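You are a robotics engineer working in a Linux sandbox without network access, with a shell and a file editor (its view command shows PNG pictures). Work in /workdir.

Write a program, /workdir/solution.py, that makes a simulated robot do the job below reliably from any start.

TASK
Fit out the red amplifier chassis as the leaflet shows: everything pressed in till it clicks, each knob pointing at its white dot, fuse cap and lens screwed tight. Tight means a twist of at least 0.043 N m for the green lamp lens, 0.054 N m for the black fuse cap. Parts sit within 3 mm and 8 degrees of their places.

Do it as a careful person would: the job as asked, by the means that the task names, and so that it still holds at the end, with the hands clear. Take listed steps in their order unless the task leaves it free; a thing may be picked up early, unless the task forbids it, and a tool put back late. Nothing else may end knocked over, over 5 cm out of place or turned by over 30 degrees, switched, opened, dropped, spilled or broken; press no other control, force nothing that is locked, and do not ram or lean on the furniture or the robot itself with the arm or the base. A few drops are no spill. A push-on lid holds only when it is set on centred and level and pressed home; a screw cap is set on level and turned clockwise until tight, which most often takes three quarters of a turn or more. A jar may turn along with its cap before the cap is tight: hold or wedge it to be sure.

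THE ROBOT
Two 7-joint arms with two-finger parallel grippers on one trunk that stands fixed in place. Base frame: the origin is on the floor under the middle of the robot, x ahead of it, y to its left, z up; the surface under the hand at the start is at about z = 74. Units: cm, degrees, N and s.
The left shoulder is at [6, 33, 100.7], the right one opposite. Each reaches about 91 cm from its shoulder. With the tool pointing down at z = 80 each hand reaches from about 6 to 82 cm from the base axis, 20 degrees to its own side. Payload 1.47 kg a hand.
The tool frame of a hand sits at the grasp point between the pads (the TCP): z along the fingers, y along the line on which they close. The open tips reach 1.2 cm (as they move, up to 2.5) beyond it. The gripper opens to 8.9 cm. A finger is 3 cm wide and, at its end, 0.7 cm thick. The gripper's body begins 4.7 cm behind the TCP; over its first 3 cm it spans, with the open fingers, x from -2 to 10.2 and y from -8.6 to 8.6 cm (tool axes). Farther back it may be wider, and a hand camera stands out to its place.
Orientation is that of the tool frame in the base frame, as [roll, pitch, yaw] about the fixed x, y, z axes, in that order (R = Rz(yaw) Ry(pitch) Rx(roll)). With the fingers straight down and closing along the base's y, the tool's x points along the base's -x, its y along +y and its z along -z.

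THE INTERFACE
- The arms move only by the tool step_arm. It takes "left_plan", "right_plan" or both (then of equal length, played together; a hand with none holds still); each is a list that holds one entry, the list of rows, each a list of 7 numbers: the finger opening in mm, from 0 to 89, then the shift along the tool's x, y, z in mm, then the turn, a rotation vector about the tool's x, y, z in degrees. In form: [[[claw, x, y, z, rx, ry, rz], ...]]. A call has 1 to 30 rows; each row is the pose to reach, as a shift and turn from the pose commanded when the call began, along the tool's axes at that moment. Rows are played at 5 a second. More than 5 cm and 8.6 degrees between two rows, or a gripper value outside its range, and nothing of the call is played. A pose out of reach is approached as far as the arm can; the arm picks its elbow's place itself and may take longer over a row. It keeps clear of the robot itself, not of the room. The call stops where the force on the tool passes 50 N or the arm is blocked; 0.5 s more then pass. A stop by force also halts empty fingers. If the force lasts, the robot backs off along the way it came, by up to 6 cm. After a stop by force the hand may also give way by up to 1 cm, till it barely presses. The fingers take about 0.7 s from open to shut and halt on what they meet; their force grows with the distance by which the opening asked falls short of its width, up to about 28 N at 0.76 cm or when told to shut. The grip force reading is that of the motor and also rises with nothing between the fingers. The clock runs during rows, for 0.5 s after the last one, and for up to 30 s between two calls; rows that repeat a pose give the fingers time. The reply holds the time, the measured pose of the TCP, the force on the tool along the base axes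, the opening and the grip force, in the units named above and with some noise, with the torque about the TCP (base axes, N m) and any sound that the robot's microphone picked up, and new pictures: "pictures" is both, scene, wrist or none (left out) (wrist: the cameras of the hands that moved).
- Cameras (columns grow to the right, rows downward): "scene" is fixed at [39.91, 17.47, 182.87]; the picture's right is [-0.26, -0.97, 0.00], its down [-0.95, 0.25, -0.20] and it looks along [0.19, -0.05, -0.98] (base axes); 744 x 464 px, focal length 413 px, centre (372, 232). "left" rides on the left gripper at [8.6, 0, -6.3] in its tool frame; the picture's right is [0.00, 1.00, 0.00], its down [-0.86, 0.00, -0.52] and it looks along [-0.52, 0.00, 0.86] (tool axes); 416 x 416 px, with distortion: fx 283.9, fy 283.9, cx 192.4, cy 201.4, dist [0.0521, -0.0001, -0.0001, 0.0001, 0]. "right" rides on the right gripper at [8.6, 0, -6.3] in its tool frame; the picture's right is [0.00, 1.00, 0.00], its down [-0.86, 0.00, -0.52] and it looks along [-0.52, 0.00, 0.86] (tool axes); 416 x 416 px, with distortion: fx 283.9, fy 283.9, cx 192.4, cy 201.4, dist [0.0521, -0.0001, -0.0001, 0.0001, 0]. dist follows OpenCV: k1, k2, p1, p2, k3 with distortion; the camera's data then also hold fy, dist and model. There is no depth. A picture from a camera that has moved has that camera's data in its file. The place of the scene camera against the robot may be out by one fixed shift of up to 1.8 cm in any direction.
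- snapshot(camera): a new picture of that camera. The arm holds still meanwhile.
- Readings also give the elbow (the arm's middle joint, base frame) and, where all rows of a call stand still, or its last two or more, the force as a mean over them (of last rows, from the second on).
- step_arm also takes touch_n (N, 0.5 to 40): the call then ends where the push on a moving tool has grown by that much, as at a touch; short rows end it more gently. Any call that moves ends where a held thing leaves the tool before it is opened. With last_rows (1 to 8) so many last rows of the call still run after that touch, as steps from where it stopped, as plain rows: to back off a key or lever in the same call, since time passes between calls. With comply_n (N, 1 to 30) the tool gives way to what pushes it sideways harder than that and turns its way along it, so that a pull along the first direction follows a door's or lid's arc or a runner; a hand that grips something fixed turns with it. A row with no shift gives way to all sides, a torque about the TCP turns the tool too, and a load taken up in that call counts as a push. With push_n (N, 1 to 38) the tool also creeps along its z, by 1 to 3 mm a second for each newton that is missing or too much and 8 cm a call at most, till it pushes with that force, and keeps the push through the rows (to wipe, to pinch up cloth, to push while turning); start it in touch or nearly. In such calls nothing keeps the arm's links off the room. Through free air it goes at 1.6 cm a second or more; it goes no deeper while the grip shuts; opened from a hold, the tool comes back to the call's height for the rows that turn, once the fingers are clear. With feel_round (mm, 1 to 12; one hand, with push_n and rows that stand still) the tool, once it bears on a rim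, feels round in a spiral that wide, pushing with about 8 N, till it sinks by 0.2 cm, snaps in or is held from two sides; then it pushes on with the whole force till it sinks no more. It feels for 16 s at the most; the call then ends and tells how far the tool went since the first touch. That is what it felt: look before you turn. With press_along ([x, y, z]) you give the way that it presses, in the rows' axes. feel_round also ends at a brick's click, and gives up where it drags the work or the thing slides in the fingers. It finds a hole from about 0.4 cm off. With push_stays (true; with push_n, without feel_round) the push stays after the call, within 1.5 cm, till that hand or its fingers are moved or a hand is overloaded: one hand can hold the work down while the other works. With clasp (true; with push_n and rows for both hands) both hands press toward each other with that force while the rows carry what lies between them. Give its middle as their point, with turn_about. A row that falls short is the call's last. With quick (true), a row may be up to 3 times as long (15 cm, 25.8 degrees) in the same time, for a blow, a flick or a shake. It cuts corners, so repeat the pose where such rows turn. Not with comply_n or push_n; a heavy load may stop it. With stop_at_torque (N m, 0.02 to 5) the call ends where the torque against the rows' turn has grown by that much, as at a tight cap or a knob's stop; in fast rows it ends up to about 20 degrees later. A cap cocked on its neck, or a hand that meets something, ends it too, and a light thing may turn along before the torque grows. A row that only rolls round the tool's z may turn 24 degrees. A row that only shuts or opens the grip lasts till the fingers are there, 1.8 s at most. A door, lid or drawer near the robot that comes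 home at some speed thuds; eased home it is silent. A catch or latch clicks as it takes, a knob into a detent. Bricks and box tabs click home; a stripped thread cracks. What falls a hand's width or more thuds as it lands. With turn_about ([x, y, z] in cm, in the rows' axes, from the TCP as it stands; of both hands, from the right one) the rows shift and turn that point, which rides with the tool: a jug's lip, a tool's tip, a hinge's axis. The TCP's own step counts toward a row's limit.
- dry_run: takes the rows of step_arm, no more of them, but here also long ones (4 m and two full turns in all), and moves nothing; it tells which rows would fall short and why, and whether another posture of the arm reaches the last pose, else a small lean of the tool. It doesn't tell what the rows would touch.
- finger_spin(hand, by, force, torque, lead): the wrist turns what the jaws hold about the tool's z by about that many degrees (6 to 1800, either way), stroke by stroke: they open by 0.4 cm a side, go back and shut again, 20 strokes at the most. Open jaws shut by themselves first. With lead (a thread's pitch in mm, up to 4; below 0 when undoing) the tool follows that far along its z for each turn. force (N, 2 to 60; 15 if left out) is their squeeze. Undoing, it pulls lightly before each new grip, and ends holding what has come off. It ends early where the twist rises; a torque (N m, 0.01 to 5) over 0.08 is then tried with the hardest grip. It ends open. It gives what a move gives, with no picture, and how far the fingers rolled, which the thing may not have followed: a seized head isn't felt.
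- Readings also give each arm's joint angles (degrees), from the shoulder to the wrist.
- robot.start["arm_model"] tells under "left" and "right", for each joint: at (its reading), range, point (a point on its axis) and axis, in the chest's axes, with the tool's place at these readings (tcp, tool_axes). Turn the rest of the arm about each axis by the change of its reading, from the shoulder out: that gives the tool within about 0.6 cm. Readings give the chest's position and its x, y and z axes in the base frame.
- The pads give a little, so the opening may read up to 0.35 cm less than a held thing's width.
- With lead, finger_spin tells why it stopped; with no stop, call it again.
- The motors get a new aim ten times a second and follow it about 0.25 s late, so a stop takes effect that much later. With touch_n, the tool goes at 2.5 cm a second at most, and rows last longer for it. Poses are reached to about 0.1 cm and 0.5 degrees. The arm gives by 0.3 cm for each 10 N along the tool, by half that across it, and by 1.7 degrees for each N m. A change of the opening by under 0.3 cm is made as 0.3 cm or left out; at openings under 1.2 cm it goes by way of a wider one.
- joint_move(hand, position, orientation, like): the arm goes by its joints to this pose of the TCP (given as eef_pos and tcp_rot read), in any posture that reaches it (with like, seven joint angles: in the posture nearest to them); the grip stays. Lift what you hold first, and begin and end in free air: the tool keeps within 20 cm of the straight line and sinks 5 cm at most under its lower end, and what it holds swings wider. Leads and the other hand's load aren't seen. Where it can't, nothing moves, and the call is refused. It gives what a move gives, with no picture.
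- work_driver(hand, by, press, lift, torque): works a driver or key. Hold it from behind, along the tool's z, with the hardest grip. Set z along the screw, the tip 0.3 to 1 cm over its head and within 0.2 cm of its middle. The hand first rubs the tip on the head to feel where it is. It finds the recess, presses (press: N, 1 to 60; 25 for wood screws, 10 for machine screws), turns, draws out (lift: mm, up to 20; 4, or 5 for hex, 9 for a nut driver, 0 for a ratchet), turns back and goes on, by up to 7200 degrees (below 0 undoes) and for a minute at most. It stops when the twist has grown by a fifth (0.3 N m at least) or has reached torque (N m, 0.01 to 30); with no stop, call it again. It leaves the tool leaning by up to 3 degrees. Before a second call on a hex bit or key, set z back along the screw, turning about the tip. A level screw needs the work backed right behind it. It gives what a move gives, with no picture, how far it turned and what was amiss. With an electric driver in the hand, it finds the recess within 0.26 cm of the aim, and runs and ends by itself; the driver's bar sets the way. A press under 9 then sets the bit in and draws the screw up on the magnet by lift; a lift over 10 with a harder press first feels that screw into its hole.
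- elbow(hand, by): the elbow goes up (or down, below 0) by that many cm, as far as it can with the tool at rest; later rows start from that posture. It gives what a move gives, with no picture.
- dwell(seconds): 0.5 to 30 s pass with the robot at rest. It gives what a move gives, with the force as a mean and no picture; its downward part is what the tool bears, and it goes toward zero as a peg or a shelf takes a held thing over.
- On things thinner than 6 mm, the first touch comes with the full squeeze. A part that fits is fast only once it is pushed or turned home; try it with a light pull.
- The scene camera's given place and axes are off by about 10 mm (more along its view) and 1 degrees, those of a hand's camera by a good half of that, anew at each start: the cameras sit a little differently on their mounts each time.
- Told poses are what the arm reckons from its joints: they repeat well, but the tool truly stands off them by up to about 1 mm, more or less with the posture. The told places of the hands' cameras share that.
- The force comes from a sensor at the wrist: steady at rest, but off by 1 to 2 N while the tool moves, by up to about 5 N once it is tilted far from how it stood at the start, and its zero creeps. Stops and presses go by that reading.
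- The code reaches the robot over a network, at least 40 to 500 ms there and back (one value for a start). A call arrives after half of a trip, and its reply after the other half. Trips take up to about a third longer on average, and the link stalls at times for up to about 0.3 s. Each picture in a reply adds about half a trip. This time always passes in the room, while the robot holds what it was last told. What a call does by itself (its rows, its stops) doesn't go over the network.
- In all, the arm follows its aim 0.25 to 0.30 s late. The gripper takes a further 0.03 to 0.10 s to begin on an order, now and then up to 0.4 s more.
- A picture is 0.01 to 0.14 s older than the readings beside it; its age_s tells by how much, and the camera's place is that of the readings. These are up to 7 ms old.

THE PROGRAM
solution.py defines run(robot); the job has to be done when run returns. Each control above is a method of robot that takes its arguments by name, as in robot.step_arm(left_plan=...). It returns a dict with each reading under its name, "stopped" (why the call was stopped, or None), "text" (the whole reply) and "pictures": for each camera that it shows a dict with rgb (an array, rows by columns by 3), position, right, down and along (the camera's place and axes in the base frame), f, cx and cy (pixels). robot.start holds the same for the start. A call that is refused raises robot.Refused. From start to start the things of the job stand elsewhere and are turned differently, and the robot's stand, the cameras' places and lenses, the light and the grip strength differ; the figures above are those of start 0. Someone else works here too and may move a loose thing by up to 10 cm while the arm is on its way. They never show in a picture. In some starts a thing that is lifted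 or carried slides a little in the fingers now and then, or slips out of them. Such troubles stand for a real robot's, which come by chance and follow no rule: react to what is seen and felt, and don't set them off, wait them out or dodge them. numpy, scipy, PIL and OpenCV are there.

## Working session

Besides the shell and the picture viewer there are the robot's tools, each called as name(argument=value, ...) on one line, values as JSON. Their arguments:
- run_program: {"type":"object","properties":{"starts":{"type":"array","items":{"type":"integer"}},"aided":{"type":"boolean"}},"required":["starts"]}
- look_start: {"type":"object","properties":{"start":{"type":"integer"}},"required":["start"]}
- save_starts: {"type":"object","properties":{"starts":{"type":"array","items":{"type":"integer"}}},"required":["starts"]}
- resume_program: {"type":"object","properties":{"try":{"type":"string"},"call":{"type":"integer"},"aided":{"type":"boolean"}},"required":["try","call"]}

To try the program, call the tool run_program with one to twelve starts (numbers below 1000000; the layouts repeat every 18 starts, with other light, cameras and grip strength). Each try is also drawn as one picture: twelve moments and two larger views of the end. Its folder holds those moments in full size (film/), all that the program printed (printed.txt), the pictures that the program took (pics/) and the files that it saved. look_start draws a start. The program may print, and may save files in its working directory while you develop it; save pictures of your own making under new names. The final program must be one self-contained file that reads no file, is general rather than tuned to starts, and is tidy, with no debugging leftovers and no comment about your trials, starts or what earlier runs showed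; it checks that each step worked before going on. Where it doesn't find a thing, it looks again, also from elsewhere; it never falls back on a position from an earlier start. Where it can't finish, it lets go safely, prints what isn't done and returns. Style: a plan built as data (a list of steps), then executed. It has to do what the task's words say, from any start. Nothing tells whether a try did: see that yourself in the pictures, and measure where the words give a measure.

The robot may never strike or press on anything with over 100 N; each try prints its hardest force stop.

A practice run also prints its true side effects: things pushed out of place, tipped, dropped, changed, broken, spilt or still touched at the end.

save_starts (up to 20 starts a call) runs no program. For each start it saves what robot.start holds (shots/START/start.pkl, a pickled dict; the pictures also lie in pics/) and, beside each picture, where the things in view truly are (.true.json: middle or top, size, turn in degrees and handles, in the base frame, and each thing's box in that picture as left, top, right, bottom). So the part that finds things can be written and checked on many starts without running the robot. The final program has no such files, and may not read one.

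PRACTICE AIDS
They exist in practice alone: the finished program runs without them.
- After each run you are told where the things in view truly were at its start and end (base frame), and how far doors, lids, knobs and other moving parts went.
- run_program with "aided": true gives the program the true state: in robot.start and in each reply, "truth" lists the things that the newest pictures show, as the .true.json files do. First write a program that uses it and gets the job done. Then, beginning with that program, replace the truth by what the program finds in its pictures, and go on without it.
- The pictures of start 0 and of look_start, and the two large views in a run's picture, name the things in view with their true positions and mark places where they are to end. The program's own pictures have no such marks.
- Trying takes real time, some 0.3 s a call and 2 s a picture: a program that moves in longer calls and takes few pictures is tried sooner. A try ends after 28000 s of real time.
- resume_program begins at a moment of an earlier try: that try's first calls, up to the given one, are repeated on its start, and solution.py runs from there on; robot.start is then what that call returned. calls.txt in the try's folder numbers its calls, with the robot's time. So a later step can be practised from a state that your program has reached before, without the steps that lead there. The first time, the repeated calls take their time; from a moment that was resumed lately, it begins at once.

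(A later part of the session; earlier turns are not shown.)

run_program(starts=[92,93,94,95,96,98], aided=true)

```text
start 92: the program ran to its end; ended at 4364 s after 2802 calls; force stops 0; side effects: none; picture: runs/034_start92/film.png
truly, at the start (base frame, cm): red amplifier chassis middle [84.6, 14.7, 79.5], turned 100.0 degrees; white cartridge fuse middle [62.5, -8.0, 75.6], turned -90.0 degrees; small preamp valve middle [66.2, 35.1, 75.0], turned -19.0 degrees; silver shielding can middle [55.4, 42.9, 75.3], turned -63.0 degrees; small preamp valve middle [55.8, 12.8, 75.0], turned -55.0 degrees; silver shielding can middle [53.9, 33.3, 75.3], turned -143.0 degrees; small preamp valve middle [63.8, 39.8, 75.0], turned -116.0 degrees; silver shielding can middle [55.8, 26.7, 77.1], turned -90.0 degrees; black-based output valve middle [62.5, 17.0, 78.8], turned -90.0 degrees; black-based output valve middle [67.0, 12.1, 75.6], turned -96.0 degrees; tan-based rectifier valve middle [62.5, 3.8, 79.7], turned -90.0 degrees; blue filter capacitor middle [71.9, -14.6, 75.7], turned 156.0 degrees; cream pointer knob middle [54.2, 20.4, 75.0], turned 2.0 degrees; cream pointer knob middle [54.1, 15.9, 75.0], turned -92.0 degrees; cream pointer knob middle [51.9, 10.4, 75.0], turned 173.0 degrees; cream pointer knob middle [55.9, 5.0, 75.0], turned -64.0 degrees
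truly, at the end (base frame, cm): red amplifier chassis middle [75.7, 20.6, 79.5], turned 89.0 degrees; small preamp valve middle [75.0, 15.0, 82.9], turned 157.0 degrees; silver shielding can middle [75.0, 15.0, 83.1], turned 164.0 degrees; small preamp valve middle [74.9, 8.8, 82.8], turned -5.0 degrees; silver shielding can middle [74.9, 8.8, 83.1], turned 169.0 degrees; small preamp valve middle [74.7, 2.6, 82.9], turned 141.0 degrees; silver shielding can middle [74.7, 2.6, 83.1], turned -106.0 degrees; black-based output valve middle [75.4, 30.1, 84.3], turned -64.0 degrees; black-based output valve middle [75.3, 22.6, 84.3], turned 167.0 degrees; tan-based rectifier valve middle [75.6, 38.1, 85.2], turned -72.0 degrees; blue filter capacitor middle [68.5, 4.3, 83.7], turned 140.0 degrees; cream pointer knob middle [81.4, 1.9, 81.1], turned 89.0 degrees; cream pointer knob middle [81.8, 18.7, 81.1], turned 89.0 degrees; cream pointer knob middle [99.9, -2.3, 75.0], turned -72.0 degrees; cream pointer knob middle [81.6, 13.1, 81.1], turned 88.0 degrees; cream pointer knob middle [81.5, 7.5, 81.1], turned 87.0 degrees
Stopped: no knob is to be found. Not done: knob 5.

start 93: the program ran to its end; ended at 2347 s after 1476 calls; force stops 0; side effects: none; picture: runs/034_start93/film.png
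truly, at the start (base frame, cm): red amplifier chassis middle [78.7, 21.9, 79.5], turned -110.0 degrees; white cartridge fuse middle [57.5, -3.0, 75.6], turned -90.0 degrees; small preamp valve middle [54.3, 41.5, 75.0], turned -5.0 degrees; silver shielding can middle [47.8, 42.1, 75.3], turned 164.0 degrees; small preamp valve middle [48.8, 48.2, 75.0], turned -45.0 degrees; silver shielding can middle [53.4, 32.3, 75.3], turned -93.0 degrees; small preamp valve middle [46.3, 29.9, 75.0], turned -70.0 degrees; silver shielding can middle [46.5, 35.0, 75.3], turned 20.0 degrees; black-based output valve middle [57.5, 22.0, 78.8], turned -90.0 degrees; black-based output valve middle [57.2, -8.5, 75.5], turned -122.0 degrees; tan-based rectifier valve middle [57.5, 8.8, 79.7], turned -90.0 degrees; blue filter capacitor middle [57.5, 2.2, 78.1], turned -90.0 degrees; cream pointer knob middle [52.6, 24.9, 75.0], turned 94.0 degrees; cream pointer knob middle [51.8, 20.7, 75.0], turned -102.0 degrees; cream pointer knob middle [51.6, 15.2, 75.0], turned -89.0 degrees; cream pointer knob middle [51.0, 10.5, 75.0], turned 123.0 degrees
truly, at the end (base frame, cm): red amplifier chassis middle [78.7, 21.9, 79.5], turned -110.0 degrees; small preamp valve middle [81.2, 27.0, 82.9], turned 160.0 degrees; silver shielding can middle [85.4, 38.6, 83.1], turned -170.0 degrees; silver shielding can middle [81.1, 27.0, 83.1], turned -170.0 degrees; silver shielding can middle [83.3, 32.8, 83.1], turned 179.0 degrees; black-based output valve middle [75.9, 12.8, 84.3], turned -109.0 degrees; black-based output valve middle [78.6, 19.8, 84.3], turned -175.0 degrees; tan-based rectifier valve middle [73.1, 5.3, 85.2], turned -88.0 degrees; blue filter capacitor middle [90.8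, 35.0, 83.6], turned -87.0 degrees; cream pointer knob middle [73.5, 25.6, 81.1], turned -110.0 degrees; cream pointer knob middle [77.4, 36.1, 81.1], turned -110.0 degrees; cream pointer knob middle [71.6, 20.4, 81.1], turned -110.0 degrees; cream pointer knob middle [75.5, 30.9, 81.1], turned -110.0 degrees; cream pointer knob middle [79.3, 41.4, 81.1], turned -111.0 degrees; green lamp lens middle [68.9, 13.8, 81.0], turned -88.0 degrees; black fuse cap middle [66.7, 7.7, 82.2], turned -65.0 degrees

start 94: the program ran to its end; ended at 2900 s after 1994 calls; force stops 0; side effects: none; picture: runs/034_start94/film.png
truly, at the start (base frame, cm): red amplifier chassis middle [77.8, 13.5, 79.5], turned -90.0 degrees; white cartridge fuse middle [62.5, -8.0, 75.6], turned -90.0 degrees; small preamp valve middle [71.2, 38.7, 75.0], turned -160.0 degrees; silver shielding can middle [56.9, 23.0, 75.3], turned 171.0 degrees; small preamp valve middle [52.3, 28.6, 75.0], turned 85.0 degrees; silver shielding can middle [64.5, 40.2, 75.3], turned 42.0 degrees; small preamp valve middle [57.3, 46.7, 75.0], turned 145.0 degrees; silver shielding can middle [56.0, 38.2, 75.3], turned -150.0 degrees; black-based output valve middle [62.5, 17.0, 78.8], turned -90.0 degrees; black-based output valve middle [62.5, 10.4, 78.8], turned -90.0 degrees; tan-based rectifier valve middle [57.7, -10.3, 75.8], turned 8.0 degrees; blue filter capacitor middle [69.5, -15.9, 75.7], turned -78.0 degrees; cream pointer knob middle [58.3, 32.0, 75.0], turned -167.0 degrees; cream pointer knob middle [55.5, 16.8, 75.0], turned -99.0 degrees; cream pointer knob middle [54.3, 12.4, 75.0], turned -72.0 degrees; cream pointer knob middle [52.7, 5.7, 75.0], turned 168.0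 degrees
truly, at the end (base frame, cm): red amplifier chassis middle [77.8, 13.5, 79.5], turned -90.0 degrees; silver shielding can middle [78.3, 25.3, 83.1], turned -171.0 degrees; silver shielding can middle [78.3, 31.5, 83.1], turned -178.0 degrees; small preamp valve middle [78.4, 19.1, 82.9], turned 154.0 degrees; silver shielding can middle [78.3, 19.1, 83.1], turned -175.0 degrees; black-based output valve middle [78.3, 4.0, 84.3], turned -96.0 degrees; black-based output valve middle [78.3, 11.5, 84.3], turned -86.0 degrees; tan-based rectifier valve middle [78.3, -4.0, 85.2], turned 107.0 degrees; blue filter capacitor middle [84.6, 30.0, 83.7], turned 178.0 degrees; cream pointer knob middle [71.7, 32.0, 81.1], turned -91.0 degrees; cream pointer knob middle [71.7, 15.2, 81.1], turned -90.0 degrees; cream pointer knob middle [71.7, 9.6, 81.1], turned -90.0 degrees; cream pointer knob middle [71.7, 26.4, 81.1], turned -91.0 degrees; cream pointer knob middle [71.7, 20.8, 81.1], turned -90.0 degrees; green lamp lens middle [71.4, 2.5, 81.0], turned 19.0 degrees; black fuse cap middle [71.4, -4.0, 82.2], turned -61.0 degrees

start 95: the program ran to its end; ended at 4047 s after 2990 calls; force stops 0; side effects: none; picture: runs/034_start95/film.png
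truly, at the start (base frame, cm): red amplifier chassis middle [72.6, 16.2, 79.5], turned -92.0 degrees; white cartridge fuse middle [52.5, -8.0, 75.6], turned -90.0 degrees; small preamp valve middle [45.1, 36.9, 75.0], turned -161.0 degrees; silver shielding can middle [62.3, 43.8, 75.3], turned -141.0 degrees; small preamp valve middle [43.2, 24.1, 75.0], turned 129.0 degrees; silver shielding can middle [45.8, 32.1, 77.1], turned -90.0 degrees; small preamp valve middle [47.4, 27.9, 75.0], turned 155.0 degrees; silver shielding can middle [43.9, 45.4, 75.3], turned 105.0 degrees; black-based output valve middle [52.5, 17.0, 78.8], turned -90.0 degrees; black-based output valve middle [52.5, 39.2, 75.5], turned 77.0 degrees; tan-based rectifier valve middle [61.6, -13.0, 75.8], turned 0.0 degrees; blue filter capacitor middle [52.5, -2.8, 78.1], turned -90.0 degrees; cream pointer knob middle [48.8, 22.9, 75.0], turned -20.0 degrees; cream pointer knob middle [44.3, 16.4, 75.0], turned -131.0 degrees; cream pointer knob middle [44.6, 11.5, 75.0], turned -67.0 degrees; cream pointer knob middle [45.3, 6.2, 75.0], turned -74.0 degrees
truly, at the end (base frame, cm): red amplifier chassis middle [72.6, 16.3, 79.5], turned -92.0 degrees; silver shielding can middle [73.3, 21.9, 83.1], turned -175.0 degrees; silver shielding can middle [73.7, 34.3, 83.1], turned -87.0 degrees; small preamp valve middle [73.3, 21.9, 82.9], turned -174.0 degrees; silver shielding can middle [73.5, 28.1, 83.1], turned 179.0 degrees; black-based output valve middle [72.8, 6.8, 84.3], turned -93.0 degrees; black-based output valve middle [73.0, 14.3, 84.3], turned 165.0 degrees; tan-based rectifier valve middle [72.5, -1.2, 85.2], turned 37.0 degrees; blue filter capacitor middle [80.0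, 32.6, 83.7], turned -19.0 degrees; cream pointer knob middle [66.5, 18.2, 81.1], turned -92.0 degrees; cream pointer knob middle [66.3, 12.6, 81.1], turned -92.0 degrees; cream pointer knob middle [66.7, 23.8, 81.1], turned -92.0 degrees; cream pointer knob middle [66.9, 29.4, 81.1], turned -92.0 degrees; cream pointer knob middle [67.1, 35.0, 81.1], turned -92.0 degrees; green lamp lens middle [65.8, 5.5, 81.0], turned -137.0 degrees; black fuse cap middle [65.6, -1.0, 82.2], turned -172.0 degrees

start 96: the program ran to its end; ended at 2499 s after 1492 calls; force stops 0; side effects: none; picture: runs/034_start96/film.png
truly, at the start (base frame, cm): red amplifier chassis middle [78.1, 12.4, 79.5], turned -87.0 degrees; white cartridge fuse middle [62.5, -8.0, 75.6], turned -90.0 degrees; small preamp valve middle [69.9, 39.7, 75.0], turned 66.0 degrees; silver shielding can middle [63.8, 38.8, 75.3], turned 19.0 degrees; small preamp valve middle [53.1, 34.7, 75.0], turned -24.0 degrees; silver shielding can middle [59.1, 42.5, 75.3], turned -15.0 degrees; small preamp valve middle [62.5, 23.1, 77.7], turned -90.0 degrees; silver shielding can middle [55.1, 40.5, 75.3], turned -156.0 degrees; black-based output valve middle [62.5, 17.0, 78.8], turned -90.0 degrees; black-based output valve middle [62.5, 10.4, 78.8], turned -90.0 degrees; tan-based rectifier valve middle [62.5, 3.8, 79.7], turned -90.0 degrees; blue filter capacitor middle [60.1, -14.1, 75.7], turned 85.0 degrees; cream pointer knob middle [54.1, 20.8, 75.0], turned -77.0 degrees; cream pointer knob middle [52.5, 16.0, 75.0], turned 2.0 degrees; cream pointer knob middle [55.6, 1.7, 75.0], turned -59.0 degrees; cream pointer knob middle [54.3, 9.0, 75.0], turned -92.0 degrees
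truly, at the end (base frame, cm): red amplifier chassis middle [78.1, 12.4, 79.5], turned -87.0 degrees; small preamp valve middle [78.3, 18.0, 82.8], turned -166.0 degrees; silver shielding can middle [78.0, 24.2, 83.1], turned 163.0 degrees; silver shielding can middle [77.7, 30.4, 83.1], turned 176.0 degrees; silver shielding can middle [78.3, 18.0, 83.1], turned -177.0 degrees; black-based output valve middle [78.7, 10.4, 84.3], turned -92.0 degrees; black-based output valve middle [79.1, 3.0, 84.3], turned -91.0 degrees; tan-based rectifier valve middle [79.5, -5.1, 85.2], turned -90.0 degrees; blue filter capacitor middle [84.0, 29.2, 83.6], turned -38.0 degrees; cream pointer knob middle [72.1, 8.2, 81.1], turned -87.0 degrees; cream pointer knob middle [71.6, 19.4, 81.1], turned -87.0 degrees; cream pointer knob middle [71.0, 30.6, 81.1], turned -87.0 degrees; cream pointer knob middle [71.9, 13.8, 81.1], turned -87.0 degrees; cream pointer knob middle [71.3, 25.0, 81.1], turned -87.0 degrees; green lamp lens middle [72.3, 1.1, 81.0], turned -156.0 degrees; black fuse cap middle [72.6, -5.4, 82.2], turned -15.0 degrees

start 98: the program ran to its end; ended at 2163 s after 1357 calls; force stops 0; side effects: none; picture: runs/034_start98/film.png
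truly, at the start (base frame, cm): red amplifier chassis middle [78.6, 20.8, 79.5], turned -80.0 degrees; white cartridge fuse middle [57.5, 2.0, 75.6], turned -90.0 degrees; small preamp valve middle [48.9, 26.8, 75.0], turned -42.0 degrees; silver shielding can middle [58.0, 53.2, 75.3], turned 113.0 degrees; small preamp valve middle [52.7, 46.6, 75.0], turned 94.0 degrees; silver shielding can middle [72.0, 48.1, 75.3], turned 0.0 degrees; small preamp valve middle [51.8, 53.4, 75.0], turned -1.0 degrees; silver shielding can middle [49.3, 36.4, 77.1], turned -113.0 degrees; black-based output valve middle [57.5, 27.0, 78.8], turned -90.0 degrees; black-based output valve middle [57.5, 20.4, 78.8], turned -90.0 degrees; tan-based rectifier valve middle [57.5, 13.8, 79.7], turned -90.0 degrees; blue filter capacitor middle [59.2, -2.7, 75.7], turned -106.0 degrees; cream pointer knob middle [51.1, 41.5, 75.0], turned 91.0 degrees; cream pointer knob middle [53.0, 26.6, 75.0], turned -7.0 degrees; cream pointer knob middle [51.1, 20.9, 75.0], turned -85.0 degrees; cream pointer knob middle [51.0, 16.3, 75.0], turned -43.0 degrees
truly, at the end (base frame, cm): red amplifier chassis middle [78.6, 20.8, 79.5], turned -80.0 degrees; silver shielding can middle [77.0, 32.5, 83.1], turned -166.0 degrees; silver shielding can middle [78.1, 26.4, 83.1], turned 178.0 degrees; small preamp valve middle [78.1, 26.3, 82.9], turned 140.0 degrees; silver shielding can middle [75.8, 38.6, 83.1], turned -112.0 degrees; black-based output valve middle [80.8, 11.5, 84.3], turned -99.0 degrees; black-based output valve middle [79.5, 18.9, 84.3], turned -86.0 degrees; tan-based rectifier valve middle [82.3, 3.6, 85.2], turned -91.0 degrees; blue filter capacitor middle [82.4, 38.2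, 83.7], turned 170.0 degrees; cream pointer knob middle [70.2, 32.3, 81.1], turned -79.0 degrees; cream pointer knob middle [69.2, 37.8, 81.1], turned -79.0 degrees; cream pointer knob middle [73.3, 15.8, 81.1], turned -80.0 degrees; cream pointer knob middle [72.2, 21.3, 81.1], turned -79.0 degrees; cream pointer knob middle [71.2, 26.8, 81.1], turned -80.0 degrees; green lamp lens middle [74.3, 8.8, 81.0], turned 89.0 degrees; black fuse cap middle [75.5, 2.4, 82.2], turned 27.0 degrees
```

```bash
cd /workdir; cat tr.sh; sh tr.sh '034*' | cut -c1-220
```

```text
# tr.sh run : troubles with the last move before each
python3 - "$@" <<'P'
import sys,re,glob
for r in sys.argv[1:]:
  for d in sorted(glob.glob(f'/workdir/runs/{r}')):
    L=open(d+'/log.txt').read().split('\n'); print('---',d.split('/')[-1]); last=''; n=0
    for i,l in enumerate(L):
        if l.startswith('=='): last=re.sub(r'(\.\d)\d',r'\1',re.sub(' +',' ',l[3:])).replace('[ ','[').replace(' ]',']')
        if l.startswith('TROUBLE'):
            t=L[i+1]; m=re.search(r't ([\d.]+) (\[[^]]*\])',t); why=re.sub(r'.*gap \S+ \S+ ?','',t)[:45]
            print(f'{i}:',l[8:],'|',last,'| t',m.group(1),re.sub(r'(\.\d)\d',r'\1',m.group(2)),why,L[i+2].strip()); last='"'
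        if re.search('refused|strayed|no way  ',l): n+=1
    print('  refused/strayed',n)
P
--- 034_start92
117: the filter capacitor slipped from the fingers | filter capacitor [71.9 -14.7 76.] l 120 -> bench [55.0 7.6 76.]  | t 816.5 [72.6, -15.0, 82.4] the held thing left the tool; the commanded p #66
474: the arm was stopped on its way | knob [51.9 10.6 75.2] s 15 -> seat [82.2 24.2 80.3]  | t 3389.9 [79.4, 15.8, 104.0] the held thing left the tool; the commanded p #200
497: no knob is to be found | " | t 3628.6 [75.3, 14.9, 95.2]  #252
520: no knob is to be found | " | t 3877.4 [75.3, 15.2, 95.2]  #304
543: no knob is to be found | " | t 4114.7 [75.2, 15.0, 95.2]  #356
566: no knob is to be found | " | t 4354.8 [75.3, 15.0, 95.2]  #408
  refused/strayed 7
--- 034_start93
  refused/strayed 4
--- 034_start94
112: the preamp valve has been moved | preamp valve [52.3 28.6 75.0] l 45 -> seat [78.4 31.5 79.9]  | t 573.1 [47.8, 29.3, 87.0]  #65
217: the shielding can 1 does not click home | shielding can [64.2 39.9 75.3] l 45 -> seat [78.4 31.5 79.9]  | t 1167.8 [76.6, 31.5, 92.6]  #128
263: the shielding can 2 does not click home | shielding can [56.9 23.4 75.3] l 58 -> seat [78.4 25.3 79.9]  | t 1399.2 [76.3, 25.7, 92.2]  #162
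311: the shielding can 3 does not click home | shielding can [59.6 -15.6 75.3] l 45 -> seat [78.4 19.1 79.9]  | t 1625.3 [76.8, 19.4, 92.8]  #195
  refused/strayed 3
--- 034_start95
36: the arm was stopped on its way | rectifier valve [61.6 -12.9 75.9] l 90t8 -> bench [49. -2.7 75.6]  | t 325.0 [56.4, -9.3, 89.8] the held thing left the tool; the commanded p #40
644: the knob is not between the pads | knob [48.7 22.7 75.1] s 22 -> seat [66.6 29.4 80.2]  | t 3584.9 [48.5, 22.0, 78.2]  #152
  refused/strayed 7
--- 034_start96
22: the filter capacitor is not where it was | filter capacitor [54.7 25.7 75.8] l 45 -> seat [83.9 29.2 80.0]  | t 304.8 [50.2, 26.5, 87.7]  #42
  refused/strayed 0
--- 034_start98
  refused/strayed 6
```

```bash
cd /workdir && sed -n '466,482p' runs/034_start92/log.txt | cut -c1-200; grep -n " 338[0-9]\.\| 337[5-9]\." runs/034_start92/calls.txt | cut -c1-260 | tail -14; echo; sed -n '196,236p' runs/034_start94/log.txt | cut -c1-190; echo; sed -n '636,648p' runs/034_start95/log.txt | cut -c1-190
```

```text
  inspect #195 0.65 [0.09 1.25]
  RESULT knob 4 #195 err [-0.02 -0.02  0.25] tilt 0 yaw 1 real 2946s
  chassis (array([0.04, 0.01]), np.float64(0.01)) err [ 0.11 -0.05] -0.6
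  confirm 1.0 [-0.02  0.02] 0.0 #198 err [ 0.03 -0.07  0.25]
== knob [51.96 10.6  75.25] s 15 -> seat [82.22 24.27 80.35] 
  last look 1.06 [0.08 0.63]
  confirm 1.0 [-0.02  0.  ] 0.6 #199 err [ 0.01 -0.07  0.25]
  grip short t 3379.1 [51.96, 10.79, 78.24] F [0.1, -1.0, 0.0] T [0.13, 0.02, -0.02] gap 1.21 25.3 
    heard  thud, thud
TROUBLE the arm was stopped on its way
  then t 3389.9 [79.48, 15.87, 104.02] F [0.2, -0.9, -0.2] T [0.1, 0.04, 0.01] gap 0.2 0.0 the held thing left the tool; the commanded pose i
      #200
  chassis (array([0.  , 0.02]), np.float64(0.04)) err [ 0.11 -0.05] -0.6
  inspect #202 0.45 [0.06 0.  ]
  inspect #203 0.46 [0.53 0.  ]
  inspect #204 0.31 [0.12 0.  ]
  inspect #205 0.3 [0.07 0.  ]
2050:2050 3375.3 s step_arm
2051:2051 3377.2 s step_arm
2052:2052 3379.1 s step_arm
2053:2053 3380.6 s step_arm
2054:2054 3382.1 s step_arm
2055:2055 3384.1 s joint_move
2056:2056 3386.3 s joint_move
2057:2057 3387.8 s joint_move
2058:2058 3389.9 s joint_move

  push [-0.01  0.09  0.29] t 1070.7 [76.25, 19.67, 83.88] F [-3.0, 2.1, 11.3] T [0.06, 0.01, 0.02] gap 1.97 24.2 
  push [-0.    0.08  0.26] t 1071.7 [76.24, 19.68, 83.83] F [-3.1, 1.8, 13.1] T [0.02, -0.02, -0.01] gap 1.97 24.3 
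    heard  snap
  push [-0.01  0.08 -0.08] t 1072.7 [76.22, 19.67, 83.49] F [-0.9, 1.5, 12.0] T [0.01, -0.16, 0.0] gap 1.97 24.8 
    strayed [  4.  27.   5. 116. -15. -14. -78.] [  0.4  27.1  13.5 116.7   4.9 -13.7 -98.2]
  inspect #120 0.33 [0.16 0.  ]
  RESULT preamp valve 3 #120 err [ 0.01  0.05 -0.06] tilt 3 yaw -116 real 865s
  chassis (array([ 0.02, -0.01]), np.float64(0.01)) err [-0.    0.05] -0.1
  confirm 0.89 [-0.38 -0.22] 0.4 #123 err [-0.26 -0.23  0.09]
== shielding can [64.24 39.97 75.39] l 45 -> seat [78.44 31.55 79.99] 
  last look 1.27 [0.54 0.  ]
  confirm 0.94 [0.2  0.18] 0.4 #126 err [-0.06 -0.05  0.09]
  grip short t 1128.1 [63.69, 39.52, 77.09] F [1.2, -0.8, 0.8] T [0.05, 0.14, 0.11] gap 2.69 25.7 
  held #127 err [-0.01  0.2   0.11] tilt 1
  touch [-0.05  0.01  0.89] t 1151.9 [76.69, 31.6, 84.96] F [0.7, 0.0, 0.8] T [0.08, 0.13, 0.02] gap 2.69 25.8 the force on the tool changed by as much as was as
  push [-0.01  0.04  0.89] t 1152.9 [76.73, 31.62, 84.96] F [-2.8, -0.2, 3.9] T [0.09, 0.23, 0.04] gap 2.69 25.8 
  push [-0.01  0.03  0.89] t 1153.9 [76.72, 31.62, 84.95] F [-2.1, -0.8, 7.2] T [0.08, 0.19, 0.03] gap 2.69 26.0 
  push [0.   0.04 0.9 ] t 1154.9 [76.71, 31.62, 84.95] F [-1.0, -0.5, 8.8] T [0.12, 0.13, 0.02] gap 2.69 26.1 
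  push [0.09 0.03 0.84] t 1155.9 [76.78, 31.61, 84.89] F [-1.2, -0.6, 12.3] T [0.15, 0.14, 0.04] gap 2.69 26.1 
  push [0.09 0.03 0.85] t 1156.9 [76.76, 31.6, 84.88] F [1.6, -0.4, 13.8] T [0.19, -0.01, 0.01] gap 2.69 25.6 
  push [0.12 0.04 0.84] t 1157.9 [76.77, 31.61, 84.87] F [0.7, -0.5, 16.0] T [0.19, -0.04, 0.01] gap 2.69 25.3 
  push [0.21 0.02 0.8 ] t 1158.9 [76.85, 31.59, 84.82] F [0.0, -0.7, 18.9] T [0.22, -0.1, 0.02] gap 2.69 25.9 
TROUBLE the shielding can 1 does not click home
  then t 1167.8 [76.68, 31.58, 92.65] F [0.9, -0.6, 0.1] T [0.08, 0.1, 0.03] gap 3.67 0.1 
      #128
  chassis (array([ 0.02, -0.18]), np.float64(0.0)) err [-0.    0.05] -0.1
  chassis (array([ 0.05, -0.11]), np.float64(0.05)) err [-0.    0.05] -0.1
  inspect #131 0.49 [0.07 0.  ]
  inspect #132 0.42 [0.3 0. ]
  inspect #133 0.24 [0.26 0.  ]
  inspect #134 0.21 [0.06 0.  ]
  inspect #135 0.39 [0.23 0.  ]
  inspect #136 0.3 [0.13 0.  ]
  inspect #137 0.56 [0.15 0.  ]
   found 10 weakest [('shielding can', 0.96, '#151 err [0.12 0.07 0.09]'), ('shielding can', 0.96, '#151 err [ 0.06  0.01 -0.01]')]
   found 0 weakest []
   ends fuse cap 0.75 #152
   ends shielding can -0.35 #153
   ends shielding can 0.84 #154
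  chassis (array([-0.01, -0.  ]), np.float64(0.06)) err [-0.    0.05] -0.1
== again shielding can 1 8 

  inspect #147 0.69 [0.07 0.63]
  RESULT knob 1 #147 err [18.33 12.12  6.22] tilt 0 yaw 72 real 3826s
  chassis (array([-0.03,  0.06]), np.float64(0.08)) err [-0.07  0.03] 0.1
    strayed [ 18.  -3.   3. 144.  59. -11. -35.] [ 11.9  -3.1   6.8 147.3  39.4 -11.3 -17.6]
  confirm 1.12 [-0.02  0.  ] 0.0 #150 err [-0.01  0.1   0.12]
== knob [48.7  22.73 75.12] s 22 -> seat [66.67 29.43 80.22] 
  last look 1.09 [0.02 0.  ]
  confirm 1.11 [0.02 0.  ] 0.0 #151 err [0.01 0.1  0.12]
  grip short t 3584.9 [48.5, 22.09, 78.21] F [-0.8, -0.3, 0.3] T [0.0, -0.11, -0.01] gap 0.2 0.1 
TROUBLE the knob is not between the pads
  then t 3584.9 [48.5, 22.09, 78.21] F [-0.8, -0.3, 0.3] T [0.0, -0.11, -0.01] gap 0.2 0.1 
      #152
  chassis (array([0.  , 0.06]), np.float64(0.09)) err [-0.07  0.03] 0.1
```

```bash
cd /workdir && ls && cat mk.sh && wc -l src/*.py solution.py
```

```text
addw.py
ba.py
cal.pkl
cal0.pkl
cams0.pkl
carve.pkl
carve.py
ce.py
ce2.py
ce3.py
ce4.py
common.py
dbg.py
dbg2.py
dbg3.py
dbg4.py
det.pkl
draw.py
ed.py
est.pkl
kin_test.py
lens.pkl
lg.py
lv.py
m.py
mk.sh
mkres.py
mkworlds.py
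mock.py
mock2.py
mock3.py
mont.py
ov.py
p1.py
p2.py
pics
pv.py
runs
shots
solution.py
src
src_v28
src_v30
src_v32
src_v34
start0
t1.py
tr.py
tr.sh
v1.py
v2.py
v3.py
v4.py
v5.py
v6.py
v7.py
v8.py
vi.py
w1.py
w10.py
w11.py
w12.py
w13.py
w14.py
w15.py
w16.py
w17.py
w18.py
w2.py
w3.py
w4.py
w5.py
w6.py
w7.py
w8.py
w9.py
worlds.pkl
cd /workdir; F="src/a_head.py src/b_robot.py src/c_things.py src/d_hand.py src/f_view.py src/g_parts.py src/h_eyes.py src/e_plan.py src/i_job.py"
if [ "$1" = final ]; then cat $F | grep -v '#L$' > solution.py; else cat $F src/x_log.py $(for f in "$@"; do echo src/$f.py; done) > solution.py; fi; python3 -m py_compile solution.py && rm -rf __pycache__
    93 src/a_head.py
   198 src/b_robot.py
   176 src/c_things.py
   261 src/d_hand.py
    26 src/e1.py
    20 src/e10.py
    19 src/e11.py
    49 src/e12.py
    48 src/e13.py
    16 src/e2.py
    22 src/e3.py
    16 src/e4.py
    17 src/e5.py
    73 src/e6.py
    12 src/e7.py
    20 src/e8.py
    29 src/e9.py
   402 src/e_plan.py
   196 src/f_view.py
   325 src/g_parts.py
   191 src/h_eyes.py
   382 src/i_job.py
     8 src/r.py
    41 src/x_exp.py
   131 src/x_hand.py
    47 src/x_kin.py
    69 src/x_lib.py
    32 src/x_log.py
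  2256 solution.py
  5175 total
```

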